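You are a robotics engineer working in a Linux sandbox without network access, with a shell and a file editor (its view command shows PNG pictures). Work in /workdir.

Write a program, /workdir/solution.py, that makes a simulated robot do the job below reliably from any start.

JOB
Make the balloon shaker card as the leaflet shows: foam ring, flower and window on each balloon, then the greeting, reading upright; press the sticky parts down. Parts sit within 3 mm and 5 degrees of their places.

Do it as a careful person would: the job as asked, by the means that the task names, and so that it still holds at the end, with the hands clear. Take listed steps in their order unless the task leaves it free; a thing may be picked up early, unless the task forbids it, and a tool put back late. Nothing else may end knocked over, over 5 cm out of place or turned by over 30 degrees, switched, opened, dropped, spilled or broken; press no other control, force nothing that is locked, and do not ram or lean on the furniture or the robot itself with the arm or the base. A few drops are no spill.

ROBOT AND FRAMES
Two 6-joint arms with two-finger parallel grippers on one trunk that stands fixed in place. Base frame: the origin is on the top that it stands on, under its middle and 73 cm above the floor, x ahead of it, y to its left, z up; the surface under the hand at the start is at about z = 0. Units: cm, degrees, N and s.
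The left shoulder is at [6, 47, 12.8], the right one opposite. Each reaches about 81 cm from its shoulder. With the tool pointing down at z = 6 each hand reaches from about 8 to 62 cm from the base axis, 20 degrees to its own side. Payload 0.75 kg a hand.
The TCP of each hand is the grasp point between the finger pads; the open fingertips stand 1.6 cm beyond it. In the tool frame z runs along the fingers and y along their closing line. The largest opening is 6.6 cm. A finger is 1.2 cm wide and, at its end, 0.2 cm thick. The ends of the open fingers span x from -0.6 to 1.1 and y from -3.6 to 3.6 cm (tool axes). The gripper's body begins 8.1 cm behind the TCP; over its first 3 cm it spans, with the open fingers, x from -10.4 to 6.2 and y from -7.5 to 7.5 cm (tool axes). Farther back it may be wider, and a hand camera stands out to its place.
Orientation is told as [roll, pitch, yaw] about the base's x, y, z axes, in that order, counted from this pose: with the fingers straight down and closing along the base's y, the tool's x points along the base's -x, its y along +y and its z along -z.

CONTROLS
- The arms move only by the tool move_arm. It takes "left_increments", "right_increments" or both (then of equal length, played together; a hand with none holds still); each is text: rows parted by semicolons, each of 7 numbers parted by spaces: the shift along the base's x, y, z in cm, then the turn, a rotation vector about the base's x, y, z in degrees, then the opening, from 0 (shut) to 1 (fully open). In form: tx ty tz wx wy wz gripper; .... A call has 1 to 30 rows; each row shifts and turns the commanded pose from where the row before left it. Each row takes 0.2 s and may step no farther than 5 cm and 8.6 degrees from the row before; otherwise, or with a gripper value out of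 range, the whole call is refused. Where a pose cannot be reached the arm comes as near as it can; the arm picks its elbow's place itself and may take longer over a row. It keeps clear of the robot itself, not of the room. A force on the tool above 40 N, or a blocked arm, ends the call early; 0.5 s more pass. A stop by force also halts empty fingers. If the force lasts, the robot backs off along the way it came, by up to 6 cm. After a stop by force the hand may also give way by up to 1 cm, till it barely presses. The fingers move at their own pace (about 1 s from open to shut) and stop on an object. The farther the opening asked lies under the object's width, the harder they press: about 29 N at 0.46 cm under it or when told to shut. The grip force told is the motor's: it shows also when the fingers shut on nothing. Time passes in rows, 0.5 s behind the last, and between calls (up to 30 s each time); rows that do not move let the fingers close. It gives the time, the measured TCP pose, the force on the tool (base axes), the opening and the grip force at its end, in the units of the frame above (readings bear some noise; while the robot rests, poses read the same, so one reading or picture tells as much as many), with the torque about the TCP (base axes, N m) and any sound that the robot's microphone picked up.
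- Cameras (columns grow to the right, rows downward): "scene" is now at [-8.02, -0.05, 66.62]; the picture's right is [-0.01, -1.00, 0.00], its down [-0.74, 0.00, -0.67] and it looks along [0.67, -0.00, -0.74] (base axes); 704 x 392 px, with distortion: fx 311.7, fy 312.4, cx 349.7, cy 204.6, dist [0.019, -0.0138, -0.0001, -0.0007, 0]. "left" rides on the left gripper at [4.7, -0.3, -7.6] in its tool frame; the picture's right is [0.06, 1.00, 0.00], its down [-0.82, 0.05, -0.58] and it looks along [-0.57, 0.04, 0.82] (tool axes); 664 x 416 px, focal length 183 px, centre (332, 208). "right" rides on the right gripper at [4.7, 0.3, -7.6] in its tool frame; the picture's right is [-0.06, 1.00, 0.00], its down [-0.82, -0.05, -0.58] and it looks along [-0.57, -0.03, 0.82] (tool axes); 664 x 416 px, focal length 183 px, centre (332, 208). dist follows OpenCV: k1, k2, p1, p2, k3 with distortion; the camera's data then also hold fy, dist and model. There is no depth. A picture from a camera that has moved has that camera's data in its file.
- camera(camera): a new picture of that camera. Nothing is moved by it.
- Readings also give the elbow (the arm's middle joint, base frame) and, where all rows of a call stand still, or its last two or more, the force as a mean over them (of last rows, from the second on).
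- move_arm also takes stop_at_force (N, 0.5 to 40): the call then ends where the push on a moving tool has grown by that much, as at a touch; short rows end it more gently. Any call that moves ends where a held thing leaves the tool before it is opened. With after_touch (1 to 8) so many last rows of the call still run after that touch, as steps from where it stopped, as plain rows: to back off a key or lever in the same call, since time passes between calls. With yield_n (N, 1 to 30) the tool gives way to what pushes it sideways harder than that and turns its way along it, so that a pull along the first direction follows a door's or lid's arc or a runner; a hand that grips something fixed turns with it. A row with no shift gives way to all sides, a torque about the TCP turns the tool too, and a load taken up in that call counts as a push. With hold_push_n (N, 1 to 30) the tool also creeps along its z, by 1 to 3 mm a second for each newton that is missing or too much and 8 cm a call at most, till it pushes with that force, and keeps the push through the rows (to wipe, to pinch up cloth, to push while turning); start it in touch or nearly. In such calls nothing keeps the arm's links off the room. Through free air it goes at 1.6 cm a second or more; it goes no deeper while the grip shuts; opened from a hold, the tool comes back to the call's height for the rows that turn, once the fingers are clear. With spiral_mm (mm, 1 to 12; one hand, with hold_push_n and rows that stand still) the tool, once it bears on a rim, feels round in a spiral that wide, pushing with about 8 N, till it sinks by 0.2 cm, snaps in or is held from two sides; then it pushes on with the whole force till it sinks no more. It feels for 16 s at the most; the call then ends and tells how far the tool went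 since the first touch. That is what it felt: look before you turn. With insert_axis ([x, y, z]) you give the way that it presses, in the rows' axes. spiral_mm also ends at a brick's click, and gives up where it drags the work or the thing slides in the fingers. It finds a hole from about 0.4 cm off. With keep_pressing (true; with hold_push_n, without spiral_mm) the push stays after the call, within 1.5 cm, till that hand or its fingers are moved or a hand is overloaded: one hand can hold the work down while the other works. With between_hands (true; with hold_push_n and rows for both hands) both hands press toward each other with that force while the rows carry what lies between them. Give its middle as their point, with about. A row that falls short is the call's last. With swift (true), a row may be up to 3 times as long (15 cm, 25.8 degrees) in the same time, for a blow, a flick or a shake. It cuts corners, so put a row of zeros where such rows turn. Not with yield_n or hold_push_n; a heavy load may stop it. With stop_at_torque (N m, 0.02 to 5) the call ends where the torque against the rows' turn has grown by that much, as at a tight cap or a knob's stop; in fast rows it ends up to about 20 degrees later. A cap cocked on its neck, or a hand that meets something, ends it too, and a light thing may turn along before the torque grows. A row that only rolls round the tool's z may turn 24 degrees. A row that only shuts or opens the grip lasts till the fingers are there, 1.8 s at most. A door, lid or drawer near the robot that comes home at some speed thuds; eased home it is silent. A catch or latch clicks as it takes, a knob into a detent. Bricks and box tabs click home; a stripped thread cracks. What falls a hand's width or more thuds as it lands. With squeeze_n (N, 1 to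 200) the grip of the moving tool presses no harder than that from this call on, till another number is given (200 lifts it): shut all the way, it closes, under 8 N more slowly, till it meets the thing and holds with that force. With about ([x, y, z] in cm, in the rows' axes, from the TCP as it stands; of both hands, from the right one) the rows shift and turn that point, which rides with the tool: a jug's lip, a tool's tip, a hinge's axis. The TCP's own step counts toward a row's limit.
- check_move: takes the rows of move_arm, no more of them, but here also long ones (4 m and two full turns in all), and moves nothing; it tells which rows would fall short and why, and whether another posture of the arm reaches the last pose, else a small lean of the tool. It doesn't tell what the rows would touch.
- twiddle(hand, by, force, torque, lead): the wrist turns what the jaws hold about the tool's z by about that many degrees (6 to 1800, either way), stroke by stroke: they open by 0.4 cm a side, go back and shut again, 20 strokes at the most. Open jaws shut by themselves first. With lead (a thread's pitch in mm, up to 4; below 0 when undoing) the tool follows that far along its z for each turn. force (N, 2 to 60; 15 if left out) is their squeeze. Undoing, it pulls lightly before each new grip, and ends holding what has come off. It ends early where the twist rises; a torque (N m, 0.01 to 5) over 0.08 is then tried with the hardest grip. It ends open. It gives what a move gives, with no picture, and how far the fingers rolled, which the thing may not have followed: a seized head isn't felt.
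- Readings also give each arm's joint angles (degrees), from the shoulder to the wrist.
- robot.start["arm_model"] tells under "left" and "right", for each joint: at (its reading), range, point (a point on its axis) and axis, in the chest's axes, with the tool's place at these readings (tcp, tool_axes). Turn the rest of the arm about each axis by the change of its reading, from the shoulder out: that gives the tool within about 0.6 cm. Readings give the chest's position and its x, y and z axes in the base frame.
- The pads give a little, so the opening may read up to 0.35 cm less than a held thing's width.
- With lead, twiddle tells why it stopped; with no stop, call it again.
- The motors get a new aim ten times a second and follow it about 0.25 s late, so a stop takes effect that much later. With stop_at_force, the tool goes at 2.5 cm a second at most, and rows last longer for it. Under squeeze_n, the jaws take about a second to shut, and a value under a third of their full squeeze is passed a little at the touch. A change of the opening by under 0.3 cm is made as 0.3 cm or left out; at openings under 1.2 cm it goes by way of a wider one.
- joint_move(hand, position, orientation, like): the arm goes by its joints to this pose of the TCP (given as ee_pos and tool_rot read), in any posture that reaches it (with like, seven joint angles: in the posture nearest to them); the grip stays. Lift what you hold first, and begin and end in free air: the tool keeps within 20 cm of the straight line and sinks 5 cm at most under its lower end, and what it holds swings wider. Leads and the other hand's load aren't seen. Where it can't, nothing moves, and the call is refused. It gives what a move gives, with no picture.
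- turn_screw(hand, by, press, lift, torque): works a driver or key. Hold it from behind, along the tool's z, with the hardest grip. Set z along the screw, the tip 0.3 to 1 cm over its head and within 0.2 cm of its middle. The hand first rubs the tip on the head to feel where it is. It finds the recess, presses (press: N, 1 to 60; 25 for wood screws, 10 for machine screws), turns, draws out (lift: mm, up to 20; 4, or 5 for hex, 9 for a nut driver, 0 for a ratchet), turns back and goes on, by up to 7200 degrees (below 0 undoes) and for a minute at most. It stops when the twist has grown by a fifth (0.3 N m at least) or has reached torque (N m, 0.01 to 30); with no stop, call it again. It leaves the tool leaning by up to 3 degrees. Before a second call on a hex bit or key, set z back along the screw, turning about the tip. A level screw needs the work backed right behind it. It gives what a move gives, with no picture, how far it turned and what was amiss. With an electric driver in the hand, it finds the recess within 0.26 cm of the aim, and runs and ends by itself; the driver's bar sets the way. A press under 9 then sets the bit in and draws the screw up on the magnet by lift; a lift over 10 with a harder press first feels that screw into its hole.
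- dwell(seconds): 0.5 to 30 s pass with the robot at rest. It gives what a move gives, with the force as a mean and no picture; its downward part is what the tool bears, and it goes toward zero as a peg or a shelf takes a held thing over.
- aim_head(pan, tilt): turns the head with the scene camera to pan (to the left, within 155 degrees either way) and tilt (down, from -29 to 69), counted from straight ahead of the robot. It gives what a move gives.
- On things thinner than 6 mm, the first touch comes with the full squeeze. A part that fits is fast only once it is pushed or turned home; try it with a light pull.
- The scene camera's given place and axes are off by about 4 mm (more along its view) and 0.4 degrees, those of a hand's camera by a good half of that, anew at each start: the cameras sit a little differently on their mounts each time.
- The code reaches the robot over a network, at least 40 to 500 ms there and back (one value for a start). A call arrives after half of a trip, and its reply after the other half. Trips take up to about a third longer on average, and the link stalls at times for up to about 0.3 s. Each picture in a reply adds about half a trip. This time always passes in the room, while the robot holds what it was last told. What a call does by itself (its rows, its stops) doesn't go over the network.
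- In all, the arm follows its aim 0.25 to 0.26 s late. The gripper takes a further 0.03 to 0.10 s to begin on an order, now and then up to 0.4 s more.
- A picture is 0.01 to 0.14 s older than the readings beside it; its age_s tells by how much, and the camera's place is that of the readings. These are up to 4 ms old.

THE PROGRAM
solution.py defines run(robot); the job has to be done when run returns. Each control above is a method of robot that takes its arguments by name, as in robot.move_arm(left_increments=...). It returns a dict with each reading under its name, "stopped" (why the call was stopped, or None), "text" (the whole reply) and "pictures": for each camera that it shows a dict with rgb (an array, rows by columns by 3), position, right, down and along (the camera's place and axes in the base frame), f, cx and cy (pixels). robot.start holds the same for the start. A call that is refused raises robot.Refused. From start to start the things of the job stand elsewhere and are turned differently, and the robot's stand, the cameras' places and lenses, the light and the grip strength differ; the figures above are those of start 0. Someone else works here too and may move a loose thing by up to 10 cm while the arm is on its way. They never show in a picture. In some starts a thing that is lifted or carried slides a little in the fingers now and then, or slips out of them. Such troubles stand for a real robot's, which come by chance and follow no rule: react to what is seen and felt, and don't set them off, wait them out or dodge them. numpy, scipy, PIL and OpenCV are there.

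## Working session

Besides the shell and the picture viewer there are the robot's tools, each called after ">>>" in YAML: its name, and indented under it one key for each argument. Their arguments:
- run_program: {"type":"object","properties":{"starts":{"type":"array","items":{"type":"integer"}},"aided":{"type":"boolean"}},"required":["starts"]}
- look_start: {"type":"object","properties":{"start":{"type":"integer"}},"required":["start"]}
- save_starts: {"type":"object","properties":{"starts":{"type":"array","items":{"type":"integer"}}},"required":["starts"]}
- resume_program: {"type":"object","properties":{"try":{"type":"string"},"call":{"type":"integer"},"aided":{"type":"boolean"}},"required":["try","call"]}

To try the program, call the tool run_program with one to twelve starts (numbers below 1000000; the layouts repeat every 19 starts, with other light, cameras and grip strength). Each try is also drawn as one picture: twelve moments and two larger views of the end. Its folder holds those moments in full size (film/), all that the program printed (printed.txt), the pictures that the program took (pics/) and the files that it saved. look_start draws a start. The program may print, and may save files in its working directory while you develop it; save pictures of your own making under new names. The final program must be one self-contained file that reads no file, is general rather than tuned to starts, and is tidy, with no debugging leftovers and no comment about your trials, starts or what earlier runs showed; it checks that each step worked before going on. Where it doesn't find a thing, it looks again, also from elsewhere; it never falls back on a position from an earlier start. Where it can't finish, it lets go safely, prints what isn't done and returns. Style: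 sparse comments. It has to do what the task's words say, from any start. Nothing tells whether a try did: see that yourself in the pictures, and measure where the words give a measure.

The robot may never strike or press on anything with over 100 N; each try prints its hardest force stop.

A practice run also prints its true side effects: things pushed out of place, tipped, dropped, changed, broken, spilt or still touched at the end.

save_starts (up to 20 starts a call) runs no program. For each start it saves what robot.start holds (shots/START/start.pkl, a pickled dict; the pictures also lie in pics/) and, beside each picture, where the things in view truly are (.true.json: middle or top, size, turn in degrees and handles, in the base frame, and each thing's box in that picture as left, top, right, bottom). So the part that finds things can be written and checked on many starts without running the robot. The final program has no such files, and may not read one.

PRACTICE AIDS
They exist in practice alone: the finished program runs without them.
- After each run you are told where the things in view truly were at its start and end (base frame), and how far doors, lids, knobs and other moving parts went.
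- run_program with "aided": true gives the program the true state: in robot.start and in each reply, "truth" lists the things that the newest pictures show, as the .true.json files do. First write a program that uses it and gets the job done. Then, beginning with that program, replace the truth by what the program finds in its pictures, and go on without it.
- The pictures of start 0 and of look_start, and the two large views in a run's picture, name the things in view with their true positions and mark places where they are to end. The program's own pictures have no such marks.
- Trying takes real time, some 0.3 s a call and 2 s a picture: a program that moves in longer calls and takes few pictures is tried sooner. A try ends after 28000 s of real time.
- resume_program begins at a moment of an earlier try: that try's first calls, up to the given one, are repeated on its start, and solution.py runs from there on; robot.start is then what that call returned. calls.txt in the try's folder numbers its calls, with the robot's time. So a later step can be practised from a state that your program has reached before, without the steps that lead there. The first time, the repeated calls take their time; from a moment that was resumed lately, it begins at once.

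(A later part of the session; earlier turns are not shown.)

>>> run_program:
  starts: [1313,1314,1315,1316,1317,1318,1319,1320,1321,1322,1323,1324]

```text
start 1313: the program ran to its end; ended at 997 s after 415 calls; force stops 0; side effects: none; picture: runs/078_start1313/film.png
truly, at the start (base frame, cm): large sticky foam ring middle [33.5, 15.5, 2.9], turned -90.0 degrees; gold flower charm middle [25.5, 31.0, 2.8], turned -90.0 degrees; pink balloon window middle [33.5, -23.0, 2.7], turned -90.0 degrees; medium sticky foam ring middle [25.5, -14.5, 2.9], turned -90.0 degrees; purple flower charm middle [33.5, -30.0, 2.8], turned -90.0 degrees; teal balloon window middle [33.5, 24.0, 2.7], turned -90.0 degrees; small sticky foam ring middle [25.5, 23.0, 2.9], turned -90.0 degrees; red flower charm middle [33.5, 31.0, 2.8], turned -90.0 degrees; orange balloon window middle [33.5, -14.5, 2.7], turned -90.0 degrees; blue greeting strip middle [25.5, -25.7, 2.8], turned -90.0 degrees; printed balloon card middle [29.2, 0.5, 1.8], turned -90.0 degrees; shaker card board middle [32.0, 0.5, 1.4], turned -90.0 degrees; shaker card leaflet middle [59.0, 8.0, 13.3], turned -82.0 degrees
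truly, at the end (base frame, cm): large sticky foam ring middle [31.2, 5.7, 2.1], turned -90.0 degrees; gold flower charm middle [31.1, 5.9, 2.0], turned -90.0 degrees; pink balloon window middle [31.2, 5.8, 2.4], turned -90.0 degrees; medium sticky foam ring middle [32.1, -0.2, 2.1], turned -88.0 degrees; purple flower charm middle [32.1, -0.2, 2.0], turned -90.0 degrees; teal balloon window middle [32.1, -0.2, 2.4], turned -91.0 degrees; small sticky foam ring middle [30.7, -5.3, 2.1], turned -90.0 degrees; red flower charm middle [30.7, -5.3, 2.0], turned -90.0 degrees; orange balloon window middle [30.7, -5.3, 2.4], turned -90.0 degrees; blue greeting strip middle [24.8, 0.5, 2.0], turned -90.0 degrees; yellow t-shirt middle [33.5, 51.6, 2.8], its own corners (two of the hem, then the upper outer ends) [[39.8, 49.8, 0.2], [36.9, 58.5, 0.2], [33.9, 61.2, 0.1], [37.9, 43.4, 0.1]], the middle of its top edge [23.5, 53.7, 0.2], 21% lying open
The card is finished.

start 1314: the program ran to its end; ended at 999 s after 397 calls; force stops 0; side effects: none; picture: runs/078_start1314/film.png
truly, at the start (base frame, cm): large sticky foam ring middle [33.5, 5.5, 2.9], turned -90.0 degrees; gold flower charm middle [25.5, 21.0, 2.8], turned -90.0 degrees; pink balloon window middle [33.5, -33.0, 2.7], turned -90.0 degrees; medium sticky foam ring middle [25.5, -24.5, 2.9], turned -90.0 degrees; purple flower charm middle [33.5, -40.0, 2.8], turned -90.0 degrees; teal balloon window middle [33.5, 14.0, 2.7], turned -90.0 degrees; small sticky foam ring middle [25.5, 13.0, 2.9], turned -90.0 degrees; red flower charm middle [33.5, 21.0, 2.8], turned -90.0 degrees; orange balloon window middle [33.5, -24.5, 2.7], turned -90.0 degrees; blue greeting strip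 middle [25.5, -35.7, 2.8], turned -90.0 degrees; yellow t-shirt middle [33.5, 41.6, 2.8], its own corners (two of the hem, then the upper outer ends) [[39.8, 39.8, 0.2], [36.9, 48.5, 0.2], [33.9, 51.2, 0.1], [37.9, 33.4, 0.1]], the middle of its top edge [23.5, 43.7, 0.2], 21% lying open; printed balloon card middle [29.2, -9.5, 1.8], turned -90.0 degrees; shaker card board middle [32.0, -9.5, 1.4], turned -90.0 degrees; die sandwich leaflet middle [60.9, 78.6, 13.3], turned -90.0 degrees
truly, at the end (base frame, cm): large sticky foam ring middle [31.2, -4.1, 2.1], turned -91.0 degrees; gold flower charm middle [31.2, -4.1, 2.0], turned -90.0 degrees; pink balloon window middle [31.2, -4.3, 2.4], turned -89.0 degrees; medium sticky foam ring middle [32.2, -10.2, 2.1], turned -89.0 degrees; purple flower charm middle [32.1, -10.2, 2.0], turned -91.0 degrees; teal balloon window middle [32.1, -10.2, 2.4], turned -90.0 degrees; small sticky foam ring middle [30.6, -15.4, 2.1], turned -90.0 degrees; red flower charm middle [30.8, -15.5, 2.0], turned -90.0 degrees; orange balloon window middle [30.7, -15.3, 2.4], turned -89.0 degrees; blue greeting strip middle [24.8, -9.6, 2.0], turned -90.0 degrees; yellow t-shirt middle [33.5, 41.6, 2.8], its own corners (two of the hem, then the upper outer ends) [[39.8, 39.8, 0.2], [36.9, 48.5, 0.2], [33.9, 51.2, 0.1], [37.9, 33.4, 0.1]], the middle of its top edge [23.5, 43.7, 0.2], 21% lying open; printed balloon card middle [29.2, -9.5, 1.8], turned -90.0 degrees; shaker card board middle [32.0, -9.5, 1.4], turned -90.0 degrees
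The card is finished.

start 1315: the program ran to its end; ended at 956 s after 413 calls; force stops 0; side effects: none; picture: runs/078_start1315/film.png
truly, at the start (base frame, cm): large sticky foam ring middle [33.5, 10.5, 2.9], turned -90.0 degrees; gold flower charm middle [25.5, 26.0, 2.8], turned -90.0 degrees; pink balloon window middle [33.5, -28.0, 2.7], turned -90.0 degrees; medium sticky foam ring middle [25.5, -19.5, 2.9], turned -90.0 degrees; purple flower charm middle [33.5, -35.0, 2.8], turned -90.0 degrees; teal balloon window middle [33.5, 19.0, 2.7], turned -90.0 degrees; small sticky foam ring middle [25.5, 18.0, 2.9], turned -90.0 degrees; red flower charm middle [33.5, 26.0, 2.8], turned -90.0 degrees; orange balloon window middle [33.5, -19.5, 2.7], turned -90.0 degrees; blue greeting strip middle [25.5, -30.7, 2.8], turned -90.0 degrees; printed balloon card middle [29.2, -4.5, 1.8], turned -90.0 degrees; shaker card board middle [32.0, -4.5, 1.4], turned -90.0 degrees; shaker card leaflet middle [57.6, -2.0, 13.3], turned -94.0 degrees
truly, at the end (base frame, cm): large sticky foam ring middle [31.2, 0.7, 2.1], turned -93.0 degrees; gold flower charm middle [31.2, 0.9, 2.0], turned -90.0 degrees; pink balloon window middle [31.1, 0.8, 2.4], turned -89.0 degrees; medium sticky foam ring middle [32.1, -5.3, 2.1], turned -89.0 degrees; purple flower charm middle [32.1, -5.2, 2.0], turned -90.0 degrees; teal balloon window middle [32.2, -5.3, 2.4], turned -90.0 degrees; small sticky foam ring middle [30.6, -10.3, 2.1], turned -90.0 degrees; red flower charm middle [30.7, -10.3, 2.0], turned -91.0 degrees; orange balloon window middle [30.7, -10.4, 2.4], turned -89.0 degrees; blue greeting strip middle [24.8, -4.6, 2.0],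 turned -90.0 degrees; yellow t-shirt middle [33.5, 46.6, 2.8], its own corners (two of the hem, then the upper outer ends) [[39.8, 44.8, 0.2], [36.9, 53.5, 0.2], [33.9, 56.2, 0.1], [37.9, 38.4, 0.1]], the middle of its top edge [23.5, 48.7, 0.2], 21% lying open; printed balloon card middle [29.2, -4.5, 1.8], turned -90.0 degrees; shaker card board middle [32.0, -4.5, 1.4], turned -90.0 degrees
The card is finished.

start 1316: the program ran to its end; ended at 1089 s after 417 calls; force stops 0; side effects: none; picture: runs/078_start1316/film.png
truly, at the start (base frame, cm): large sticky foam ring middle [33.5, 10.5, 2.9], turned -90.0 degrees; gold flower charm middle [25.5, 26.0, 2.8], turned -90.0 degrees; pink balloon window middle [33.5, -28.0, 2.7], turned -90.0 degrees; medium sticky foam ring middle [25.5, -19.5, 2.9], turned -90.0 degrees; purple flower charm middle [33.5, -35.0, 2.8], turned -90.0 degrees; teal balloon window middle [33.5, 19.0, 2.7], turned -90.0 degrees; small sticky foam ring middle [25.5, 18.0, 2.9], turned -90.0 degrees; red flower charm middle [33.5, 26.0, 2.8], turned -90.0 degrees; orange balloon window middle [33.5, -19.5, 2.7], turned -90.0 degrees; blue greeting strip middle [25.5, -30.7, 2.8], turned -90.0 degrees; printed balloon card middle [29.2, -4.5, 1.8], turned -90.0 degrees; shaker card board middle [32.0, -4.5, 1.4], turned -90.0 degrees; shaker card leaflet middle [59.9, -2.3, 13.3], turned -94.0 degrees
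truly, at the end (base frame, cm): large sticky foam ring middle [31.2, 0.8, 2.1], turned -90.0 degrees; gold flower charm middle [31.3, 0.8, 2.0], turned -90.0 degrees; pink balloon window middle [31.2, 0.8, 2.4], turned -89.0 degrees; medium sticky foam ring middle [32.0, -5.3, 2.1], turned -90.0 degrees; purple flower charm middle [32.0, -5.2, 2.0], turned -90.0 degrees; teal balloon window middle [32.1, -5.2, 2.4], turned -90.0 degrees; small sticky foam ring middle [30.7, -10.3, 2.1], turned -90.0 degrees; red flower charm middle [30.7, -10.4, 2.0], turned -90.0 degrees; orange balloon window middle [30.7, -10.3, 2.4], turned -90.0 degrees; blue greeting strip middle [24.8, -4.5, 2.0], turned -90.0 degrees; yellow t-shirt middle [33.5, 46.6, 2.8], its own corners (two of the hem, then the upper outer ends) [[39.8, 44.8, 0.2], [36.9, 53.5, 0.2], [33.9, 56.2, 0.1], [37.9, 38.4, 0.1]], the middle of its top edge [23.5, 48.7, 0.2], 21% lying open; printed balloon card middle [29.2, -4.5, 1.8], turned -90.0 degrees; shaker card board middle [32.0, -4.5, 1.4], turned -90.0 degrees
The card is finished.

start 1317: the program ran to its end; ended at 1015 s after 426 calls; force stops 0; side effects: none; picture: runs/078_start1317/film.png
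truly, at the start (base frame, cm): large sticky foam ring middle [33.5, 15.5, 2.9], turned -90.0 degrees; gold flower charm middle [25.5, 31.0, 2.8], turned -90.0 degrees; pink balloon window middle [33.5, -23.0, 2.7], turned -90.0 degrees; medium sticky foam ring middle [25.5, -14.5, 2.9], turned -90.0 degrees; purple flower charm middle [33.5, -30.0, 2.8], turned -90.0 degrees; teal balloon window middle [33.5, 24.0, 2.7], turned -90.0 degrees; small sticky foam ring middle [25.5, 23.0, 2.9], turned -90.0 degrees; red flower charm middle [33.5, 31.0, 2.8], turned -90.0 degrees; orange balloon window middle [33.5, -14.5, 2.7], turned -90.0 degrees; blue greeting strip middle [25.5, -25.7, 2.8], turned -90.0 degrees; printed balloon card middle [29.2, 0.5, 1.8], turned -90.0 degrees; shaker card board middle [32.0, 0.5, 1.4], turned -90.0 degrees; shaker card leaflet middle [60.3, -2.6, 13.3], turned -92.0 degrees
truly, at the end (base frame, cm): large sticky foam ring middle [31.3, 5.9, 2.1], turned -90.0 degrees; gold flower charm middle [31.3, 5.8, 2.0], turned -90.0 degrees; pink balloon window middle [31.2, 5.9, 2.4], turned -89.0 degrees; medium sticky foam ring middle [32.2, -0.2, 2.1], turned -90.0 degrees; purple flower charm middle [32.1, -0.2, 2.0], turned -90.0 degrees; teal balloon window middle [32.1, -0.2, 2.4], turned -91.0 degrees; small sticky foam ring middle [30.8, -5.3, 2.1], turned -90.0 degrees; red flower charm middle [30.7, -5.3, 2.0], turned -91.0 degrees; orange balloon window middle [30.6, -5.3, 2.4], turned -89.0 degrees; blue greeting strip middle [24.8, 0.6, 2.0], turned -90.0 degrees; yellow t-shirt middle [33.5, 51.6, 2.8], its own corners (two of the hem, then the upper outer ends) [[39.8, 49.8, 0.2], [36.9, 58.5, 0.2], [33.9, 61.2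, 0.1], [37.9, 43.4, 0.1]], the middle of its top edge [23.5, 53.7, 0.2], 21% lying open
The card is finished.

start 1318: the program ran to its end; ended at 1185 s after 497 calls; force stops 0; side effects: none; picture: runs/078_start1318/film.png
truly, at the start (base frame, cm): large sticky foam ring middle [33.5, 15.5, 2.9], turned -90.0 degrees; gold flower charm middle [25.5, 31.0, 2.8], turned -90.0 degrees; pink balloon window middle [33.5, -23.0, 2.7], turned -90.0 degrees; medium sticky foam ring middle [25.5, -14.5, 2.9], turned -90.0 degrees; purple flower charm middle [33.5, -30.0, 2.8], turned -90.0 degrees; teal balloon window middle [33.5, 24.0, 2.7], turned -90.0 degrees; small sticky foam ring middle [25.5, 23.0, 2.9], turned -90.0 degrees; red flower charm middle [33.5, 31.0, 2.8], turned -90.0 degrees; orange balloon window middle [33.5, -14.5, 2.7], turned -90.0 degrees; blue greeting strip middle [25.5, -25.7, 2.8], turned -90.0 degrees; printed balloon card middle [29.2, 0.5, 1.8], turned -90.0 degrees; shaker card board middle [32.0, 0.5, 1.4], turned -90.0 degrees; shaker card leaflet middle [59.3, 6.2, 13.3], turned -91.0 degrees; yellow t-shirt middle [33.5, 51.6, 2.8], its own corners (two of the hem, then the upper outer ends) [[39.8, 49.8, 0.2], [36.9, 58.5, 0.2], [33.9, 61.2, 0.1], [37.9, 43.4, 0.1]], the middle of its top edge [23.5, 53.7, 0.2], 21% lying open
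truly, at the end (base frame, cm): large sticky foam ring middle [31.2, 5.8, 2.1], turned -91.0 degrees; gold flower charm middle [31.2, 5.9, 2.0], turned -90.0 degrees; pink balloon window middle [31.1, 5.8, 2.4], turned -90.0 degrees; medium sticky foam ring middle [32.1, -0.2, 2.1], turned -90.0 degrees; purple flower charm middle [32.0, -0.3, 2.0], turned -89.0 degrees; teal balloon window middle [32.1, -0.3, 2.4], turned -91.0 degrees; small sticky foam ring middle [30.7, -5.4, 2.1], turned -91.0 degrees; red flower charm middle [30.7, -5.3, 2.0], turned -90.0 degrees; orange balloon window middle [30.6, -5.3, 2.4], turned -90.0 degrees; blue greeting strip middle [24.7, 0.5, 2.0], turned -90.0 degrees; yellow t-shirt middle [33.5, 51.6, 2.8], its own corners (two of the hem, then the upper outer ends) [[39.8, 49.8, 0.2], [36.9, 58.5, 0.2], [33.9, 61.2, 0.1], [37.9, 43.4, 0.1]], the middle of its top edge [23.5, 53.7, 0.2], 21% lying open
The card is finished.

start 1319: the program ran to its end; ended at 1072 s after 414 calls; force stops 0; side effects: none; picture: runs/078_start1319/film.png
truly, at the start (base frame, cm): large sticky foam ring middle [33.5, 10.5, 2.9], turned -90.0 degrees; gold flower charm middle [25.5, 26.0, 2.8], turned -90.0 degrees; pink balloon window middle [33.5, -28.0, 2.7], turned -90.0 degrees; medium sticky foam ring middle [25.5, -19.5, 2.9], turned -90.0 degrees; purple flower charm middle [33.5, -35.0, 2.8], turned -90.0 degrees; teal balloon window middle [33.5, 19.0, 2.7], turned -90.0 degrees; small sticky foam ring middle [25.5, 18.0, 2.9], turned -90.0 degrees; red flower charm middle [33.5, 26.0, 2.8], turned -90.0 degrees; orange balloon window middle [33.5, -19.5, 2.7], turned -90.0 degrees; blue greeting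 strip middle [25.5, -30.7, 2.8], turned -90.0 degrees; printed balloon card middle [29.2, -4.5, 1.8], turned -90.0 degrees; shaker card board middle [32.0, -4.5, 1.4], turned -90.0 degrees; shaker card leaflet middle [59.0, -6.6, 13.3], turned -97.0 degrees
truly, at the end (base frame, cm): large sticky foam ring middle [31.2, 0.7, 2.1], turned -91.0 degrees; gold flower charm middle [31.2, 0.9, 2.0], turned -90.0 degrees; pink balloon window middle [31.2, 0.9, 2.4], turned -90.0 degrees; medium sticky foam ring middle [32.2, -5.2, 2.1], turned -90.0 degrees; purple flower charm middle [32.2, -5.2, 2.0], turned -90.0 degrees; teal balloon window middle [32.1, -5.3, 2.4], turned -91.0 degrees; small sticky foam ring middle [30.7, -10.4, 2.1], turned -90.0 degrees; red flower charm middle [30.7, -10.3, 2.0], turned -91.0 degrees; orange balloon window middle [30.7, -10.3, 2.4], turned -89.0 degrees; blue greeting strip middle [24.7, -4.6, 2.0], turned -90.0 degrees; yellow t-shirt middle [33.5, 46.6, 2.8], its own corners (two of the hem, then the upper outer ends) [[39.8, 44.8, 0.2], [36.9, 53.5, 0.2], [33.9, 56.2, 0.1], [37.9, 38.4, 0.1]], the middle of its top edge [23.5, 48.7, 0.2], 21% lying open; printed balloon card middle [29.2, -4.5, 1.8], turned -90.0 degrees; shaker card board middle [32.0, -4.5, 1.4], turned -90.0 degrees
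The card is finished.

start 1320: the program ran to its end; ended at 1050 s after 416 calls; force stops 0; side effects: none; picture: runs/078_start1320/film.png
truly, at the start (base frame, cm): large sticky foam ring middle [33.5, 15.5, 2.9], turned -90.0 degrees; gold flower charm middle [25.5, 31.0, 2.8], turned -90.0 degrees; pink balloon window middle [33.5, -23.0, 2.7], turned -90.0 degrees; medium sticky foam ring middle [25.5, -14.5, 2.9], turned -90.0 degrees; purple flower charm middle [33.5, -30.0, 2.8], turned -90.0 degrees; teal balloon window middle [33.5, 24.0, 2.7], turned -90.0 degrees; small sticky foam ring middle [25.5, 23.0, 2.9], turned -90.0 degrees; red flower charm middle [33.5, 31.0, 2.8], turned -90.0 degrees; orange balloon window middle [33.5, -14.5, 2.7], turned -90.0 degrees; blue greeting strip middle [25.5, -25.7, 2.8], turned -90.0 degrees; printed balloon card middle [29.2, 0.5, 1.8], turned -90.0 degrees; shaker card board middle [32.0, 0.5, 1.4], turned -90.0 degrees; shaker card leaflet middle [59.8, 0.6, 13.3], turned -85.0 degrees
truly, at the end (base frame, cm): large sticky foam ring middle [31.2, 5.7, 2.1], turned -91.0 degrees; gold flower charm middle [31.2, 5.8, 2.0], turned -90.0 degrees; pink balloon window middle [31.1, 5.8, 2.4], turned -89.0 degrees; medium sticky foam ring middle [32.1, -0.2, 2.1], turned -90.0 degrees; purple flower charm middle [32.1, -0.3, 2.0], turned -90.0 degrees; teal balloon window middle [32.1, -0.3, 2.4], turned -91.0 degrees; small sticky foam ring middle [30.7, -5.3, 2.1], turned -90.0 degrees; red flower charm middle [30.7, -5.3, 2.0], turned -91.0 degrees; orange balloon window middle [30.6, -5.3, 2.4], turned -86.0 degrees; blue greeting strip middle [24.7, 0.4, 2.0], turned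 -90.0 degrees; yellow t-shirt middle [33.5, 51.6, 2.8], its own corners (two of the hem, then the upper outer ends) [[39.8, 49.8, 0.2], [36.9, 58.5, 0.2], [33.9, 61.2, 0.1], [37.9, 43.4, 0.1]], the middle of its top edge [23.5, 53.7, 0.2], 21% lying open
The card is finished.

start 1321: the program ran to its end; ended at 1011 s after 418 calls; force stops 0; side effects: none; picture: runs/078_start1321/film.png
truly, at the start (base frame, cm): large sticky foam ring middle [33.5, 10.5, 2.9], turned -90.0 degrees; gold flower charm middle [25.5, 26.0, 2.8], turned -90.0 degrees; pink balloon window middle [33.5, -28.0, 2.7], turned -90.0 degrees; medium sticky foam ring middle [25.5, -19.5, 2.9], turned -90.0 degrees; purple flower charm middle [33.5, -35.0, 2.8], turned -90.0 degrees; teal balloon window middle [33.5, 19.0, 2.7], turned -90.0 degrees; small sticky foam ring middle [25.5, 18.0, 2.9], turned -90.0 degrees; red flower charm middle [33.5, 26.0, 2.8], turned -90.0 degrees; orange balloon window middle [33.5, -19.5, 2.7], turned -90.0 degrees; blue greeting strip middle [25.5, -30.7, 2.8], turned -90.0 degrees; printed balloon card middle [29.2, -4.5, 1.8], turned -90.0 degrees; shaker card board middle [32.0, -4.5, 1.4], turned -90.0 degrees; shaker card leaflet middle [60.1, 2.3, 13.3], turned -93.0 degrees
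truly, at the end (base frame, cm): large sticky foam ring middle [31.3, 0.8, 2.1], turned -92.0 degrees; gold flower charm middle [31.2, 0.8, 2.0], turned -90.0 degrees; pink balloon window middle [31.2, 0.8, 2.4], turned -90.0 degrees; medium sticky foam ring middle [32.1, -5.1, 2.1], turned -90.0 degrees; purple flower charm middle [32.1, -5.3, 2.0], turned -89.0 degrees; teal balloon window middle [32.1, -5.2, 2.4], turned -90.0 degrees; small sticky foam ring middle [30.6, -10.4, 2.1], turned -91.0 degrees; red flower charm middle [30.6, -10.3, 2.0], turned -89.0 degrees; orange balloon window middle [30.7, -10.3, 2.4], turned -89.0 degrees; blue greeting strip middle [24.8, -4.5, 2.0], turned -90.0 degrees; yellow t-shirt middle [33.5, 46.6, 2.8], its own corners (two of the hem, then the upper outer ends) [[39.8, 44.8, 0.2], [36.9, 53.5, 0.2], [33.9, 56.2, 0.1], [37.9, 38.4, 0.1]], the middle of its top edge [23.5, 48.7, 0.2], 21% lying open; printed balloon card middle [29.2, -4.5, 1.8], turned -90.0 degrees; shaker card board middle [32.0, -4.5, 1.4], turned -90.0 degrees
The card is finished.

start 1322: the program ran to its end; ended at 1053 s after 424 calls; force stops 0; side effects: none; picture: runs/078_start1322/film.png
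truly, at the start (base frame, cm): large sticky foam ring middle [33.5, 15.5, 2.9], turned -90.0 degrees; gold flower charm middle [25.5, 31.0, 2.8], turned -90.0 degrees; pink balloon window middle [33.5, -23.0, 2.7], turned -90.0 degrees; medium sticky foam ring middle [25.5, -14.5, 2.9], turned -90.0 degrees; purple flower charm middle [33.5, -30.0, 2.8], turned -90.0 degrees; teal balloon window middle [33.5, 24.0, 2.7], turned -90.0 degrees; small sticky foam ring middle [25.5, 23.0, 2.9], turned -90.0 degrees; red flower charm middle [33.5, 31.0, 2.8], turned -90.0 degrees; orange balloon window middle [33.5, -14.5, 2.7], turned -90.0 degrees; blue greeting strip middle [25.5, -25.7, 2.8], turned -90.0 degrees; printed balloon card middle [29.2, 0.5, 1.8], turned -90.0 degrees; shaker card board middle [32.0, 0.5, 1.4], turned -90.0 degrees; shaker card leaflet middle [59.3, -5.4, 13.3], turned -95.0 degrees
truly, at the end (base frame, cm): large sticky foam ring middle [31.2, 5.9, 2.1], turned -90.0 degrees; gold flower charm middle [31.1, 5.9, 2.0], turned -90.0 degrees; pink balloon window middle [31.1, 5.8, 2.4], turned -90.0 degrees; medium sticky foam ring middle [32.1, -0.2, 2.1], turned -90.0 degrees; purple flower charm middle [32.0, -0.2, 2.0], turned -90.0 degrees; teal balloon window middle [32.1, -0.2, 2.4], turned -90.0 degrees; small sticky foam ring middle [30.6, -5.2, 2.1], turned -90.0 degrees; red flower charm middle [30.6, -5.3, 2.0], turned -90.0 degrees; orange balloon window middle [30.7, -5.2, 2.4], turned -89.0 degrees; blue greeting strip middle [24.8, 0.5, 2.0], turned -90.0 degrees; yellow t-shirt middle [33.5, 51.6, 2.8], its own corners (two of the hem, then the upper outer ends) [[39.8, 49.8, 0.2], [36.9, 58.5, 0.2], [33.9, 61.2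, 0.1], [37.9, 43.4, 0.1]], the middle of its top edge [23.5, 53.7, 0.2], 21% lying open
The card is finished.

start 1323: the program ran to its end; ended at 977 s after 405 calls; force stops 0; side effects: none; picture: runs/078_start1323/film.png
truly, at the start (base frame, cm): large sticky foam ring middle [33.5, 15.5, 2.9], turned -90.0 degrees; gold flower charm middle [25.5, 31.0, 2.8], turned -90.0 degrees; pink balloon window middle [33.5, -23.0, 2.7], turned -90.0 degrees; medium sticky foam ring middle [25.5, -14.5, 2.9], turned -90.0 degrees; purple flower charm middle [33.5, -30.0, 2.8], turned -90.0 degrees; teal balloon window middle [33.5, 24.0, 2.7], turned -90.0 degrees; small sticky foam ring middle [25.5, 23.0, 2.9], turned -90.0 degrees; red flower charm middle [33.5, 31.0, 2.8], turned -90.0 degrees; orange balloon window middle [33.5, -14.5, 2.7], turned -90.0 degrees; blue greeting strip middle [25.5, -25.7, 2.8], turned -90.0 degrees; printed balloon card middle [29.2, 0.5, 1.8], turned -90.0 degrees; shaker card board middle [32.0, 0.5, 1.4], turned -90.0 degrees; shaker card leaflet middle [59.0, -10.2, 13.3], turned -85.0 degrees; yellow t-shirt middle [33.5, 51.6, 2.8], its own corners (two of the hem, then the upper outer ends) [[39.8, 49.8, 0.2], [36.9, 58.5, 0.2], [33.9, 61.2, 0.1], [37.9, 43.4, 0.1]], the middle of its top edge [23.5, 53.7, 0.2], 21% lying open
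truly, at the end (base frame, cm): large sticky foam ring middle [31.2, 5.7, 2.1], turned -90.0 degrees; gold flower charm middle [31.2, 5.8, 2.0], turned -90.0 degrees; pink balloon window middle [31.1, 5.8, 2.4], turned -89.0 degrees; medium sticky foam ring middle [32.1, -0.2, 2.1], turned -90.0 degrees; purple flower charm middle [32.1, -0.3, 2.0], turned -90.0 degrees; teal balloon window middle [32.1, -0.3, 2.4], turned -91.0 degrees; small sticky foam ring middle [30.7, -5.4, 2.1], turned -91.0 degrees; red flower charm middle [30.7, -5.4, 2.0], turned -91.0 degrees; orange balloon window middle [30.7, -5.3, 2.4], turned -89.0 degrees; blue greeting strip middle [24.8, 0.5, 2.0], turned -90.0 degrees; yellow t-shirt middle [33.5, 51.6, 2.8], its own corners (two of the hem, then the upper outer ends) [[39.8, 49.8, 0.2], [36.9, 58.5, 0.2], [33.9, 61.2, 0.1], [37.9, 43.4, 0.1]], the middle of its top edge [23.5, 53.7, 0.2], 21% lying open; shaker card leaflet middle [59.0, -10.2, 13.3], turned -85.0 degrees
The card is finished.

start 1324: the program ran to its end; ended at 986 s after 427 calls; force stops 0; side effects: none; picture: runs/078_start1324/film.png
truly, at the start (base frame, cm): large sticky foam ring middle [33.5, 15.5, 2.9], turned -90.0 degrees; gold flower charm middle [25.5, 31.0, 2.8], turned -90.0 degrees; pink balloon window middle [33.5, -23.0, 2.7], turned -90.0 degrees; medium sticky foam ring middle [25.5, -14.5, 2.9], turned -90.0 degrees; purple flower charm middle [33.5, -30.0, 2.8], turned -90.0 degrees; teal balloon window middle [33.5, 24.0, 2.7], turned -90.0 degrees; small sticky foam ring middle [25.5, 23.0, 2.9], turned -90.0 degrees; red flower charm middle [33.5, 31.0, 2.8], turned -90.0 degrees; orange balloon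 window middle [33.5, -14.5, 2.7], turned -90.0 degrees; blue greeting strip middle [25.5, -25.7, 2.8], turned -90.0 degrees; printed balloon card middle [29.2, 0.5, 1.8], turned -90.0 degrees; shaker card board middle [32.0, 0.5, 1.4], turned -90.0 degrees; shaker card leaflet middle [56.4, 3.8, 13.3], turned -88.0 degrees; yellow t-shirt middle [33.5, 51.6, 2.8], its own corners (two of the hem, then the upper outer ends) [[39.8, 49.8, 0.2], [36.9, 58.5, 0.2], [33.9, 61.2, 0.1], [37.9, 43.4, 0.1]], the middle of its top edge [23.5, 53.7, 0.2], 21% lying open
truly, at the end (base frame, cm): large sticky foam ring middle [31.3, 5.8, 2.1], turned -92.0 degrees; gold flower charm middle [31.2, 5.9, 2.0], turned -90.0 degrees; pink balloon window middle [31.2, 5.9, 2.4], turned -89.0 degrees; medium sticky foam ring middle [32.1, -0.3, 2.1], turned -90.0 degrees; purple flower charm middle [32.1, -0.2, 2.0], turned -90.0 degrees; teal balloon window middle [32.2, -0.3, 2.4], turned -91.0 degrees; small sticky foam ring middle [30.6, -5.3, 2.1], turned -90.0 degrees; red flower charm middle [30.7, -5.3, 2.0], turned -91.0 degrees; orange balloon window middle [30.6, -5.4, 2.4], turned -89.0 degrees; blue greeting strip middle [24.9, 0.5, 2.0], turned -90.0 degrees; yellow t-shirt middle [33.5, 51.6, 2.8], its own corners (two of the hem, then the upper outer ends) [[39.8, 49.8, 0.2], [36.9, 58.5, 0.2], [33.9, 61.2, 0.1], [37.9, 43.4, 0.1]], the middle of its top edge [23.5, 53.7, 0.2], 21% lying open
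large ring: it has slipped from the fingers
The card is finished.
```

```bash
cd /workdir && cmp solution.py dev/clean_v78.py && echo same && python3 -m py_compile solution.py && wc -l solution.py && grep -nE "open\(|pickle|truth|imwrite|\.save\(" solution.py; for d in runs/078_start*; do echo "== $d"; cat $d/printed.txt | head -10; done
```

```text
same
1369 solution.py
== runs/078_start1313
The card is finished.
== runs/078_start1314
The card is finished.
== runs/078_start1315
The card is finished.
== runs/078_start1316
The card is finished.
== runs/078_start1317
The card is finished.
== runs/078_start1318
The card is finished.
== runs/078_start1319
The card is finished.
== runs/078_start1320
The card is finished.
== runs/078_start1321
The card is finished.
== runs/078_start1322
The card is finished.
== runs/078_start1323
The card is finished.
== runs/078_start1324
large ring: it has slipped from the fingers
The card is finished.
```

View /workdir/runs/078_start1324/film.png

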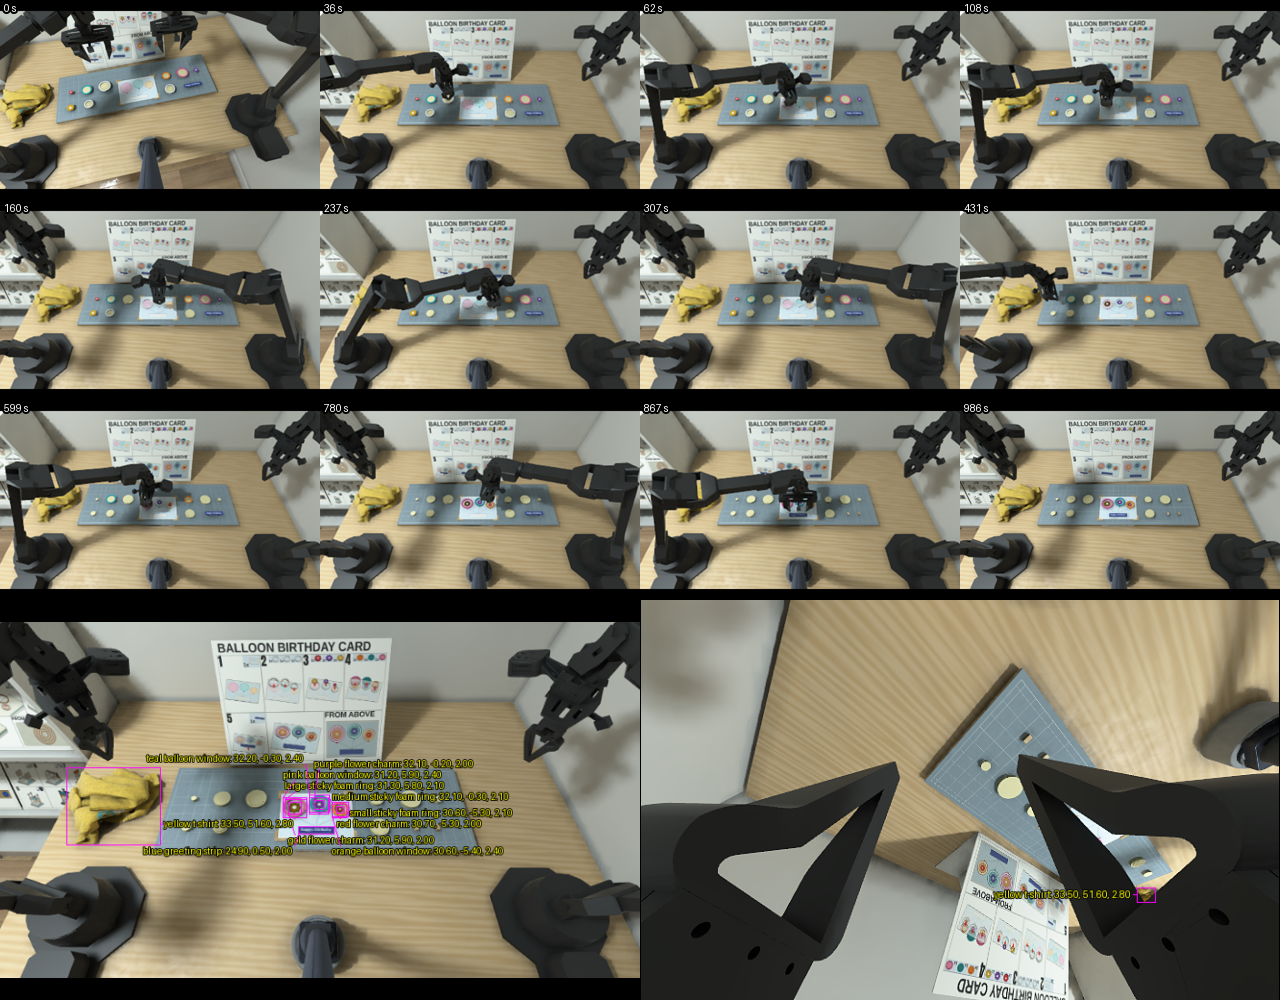

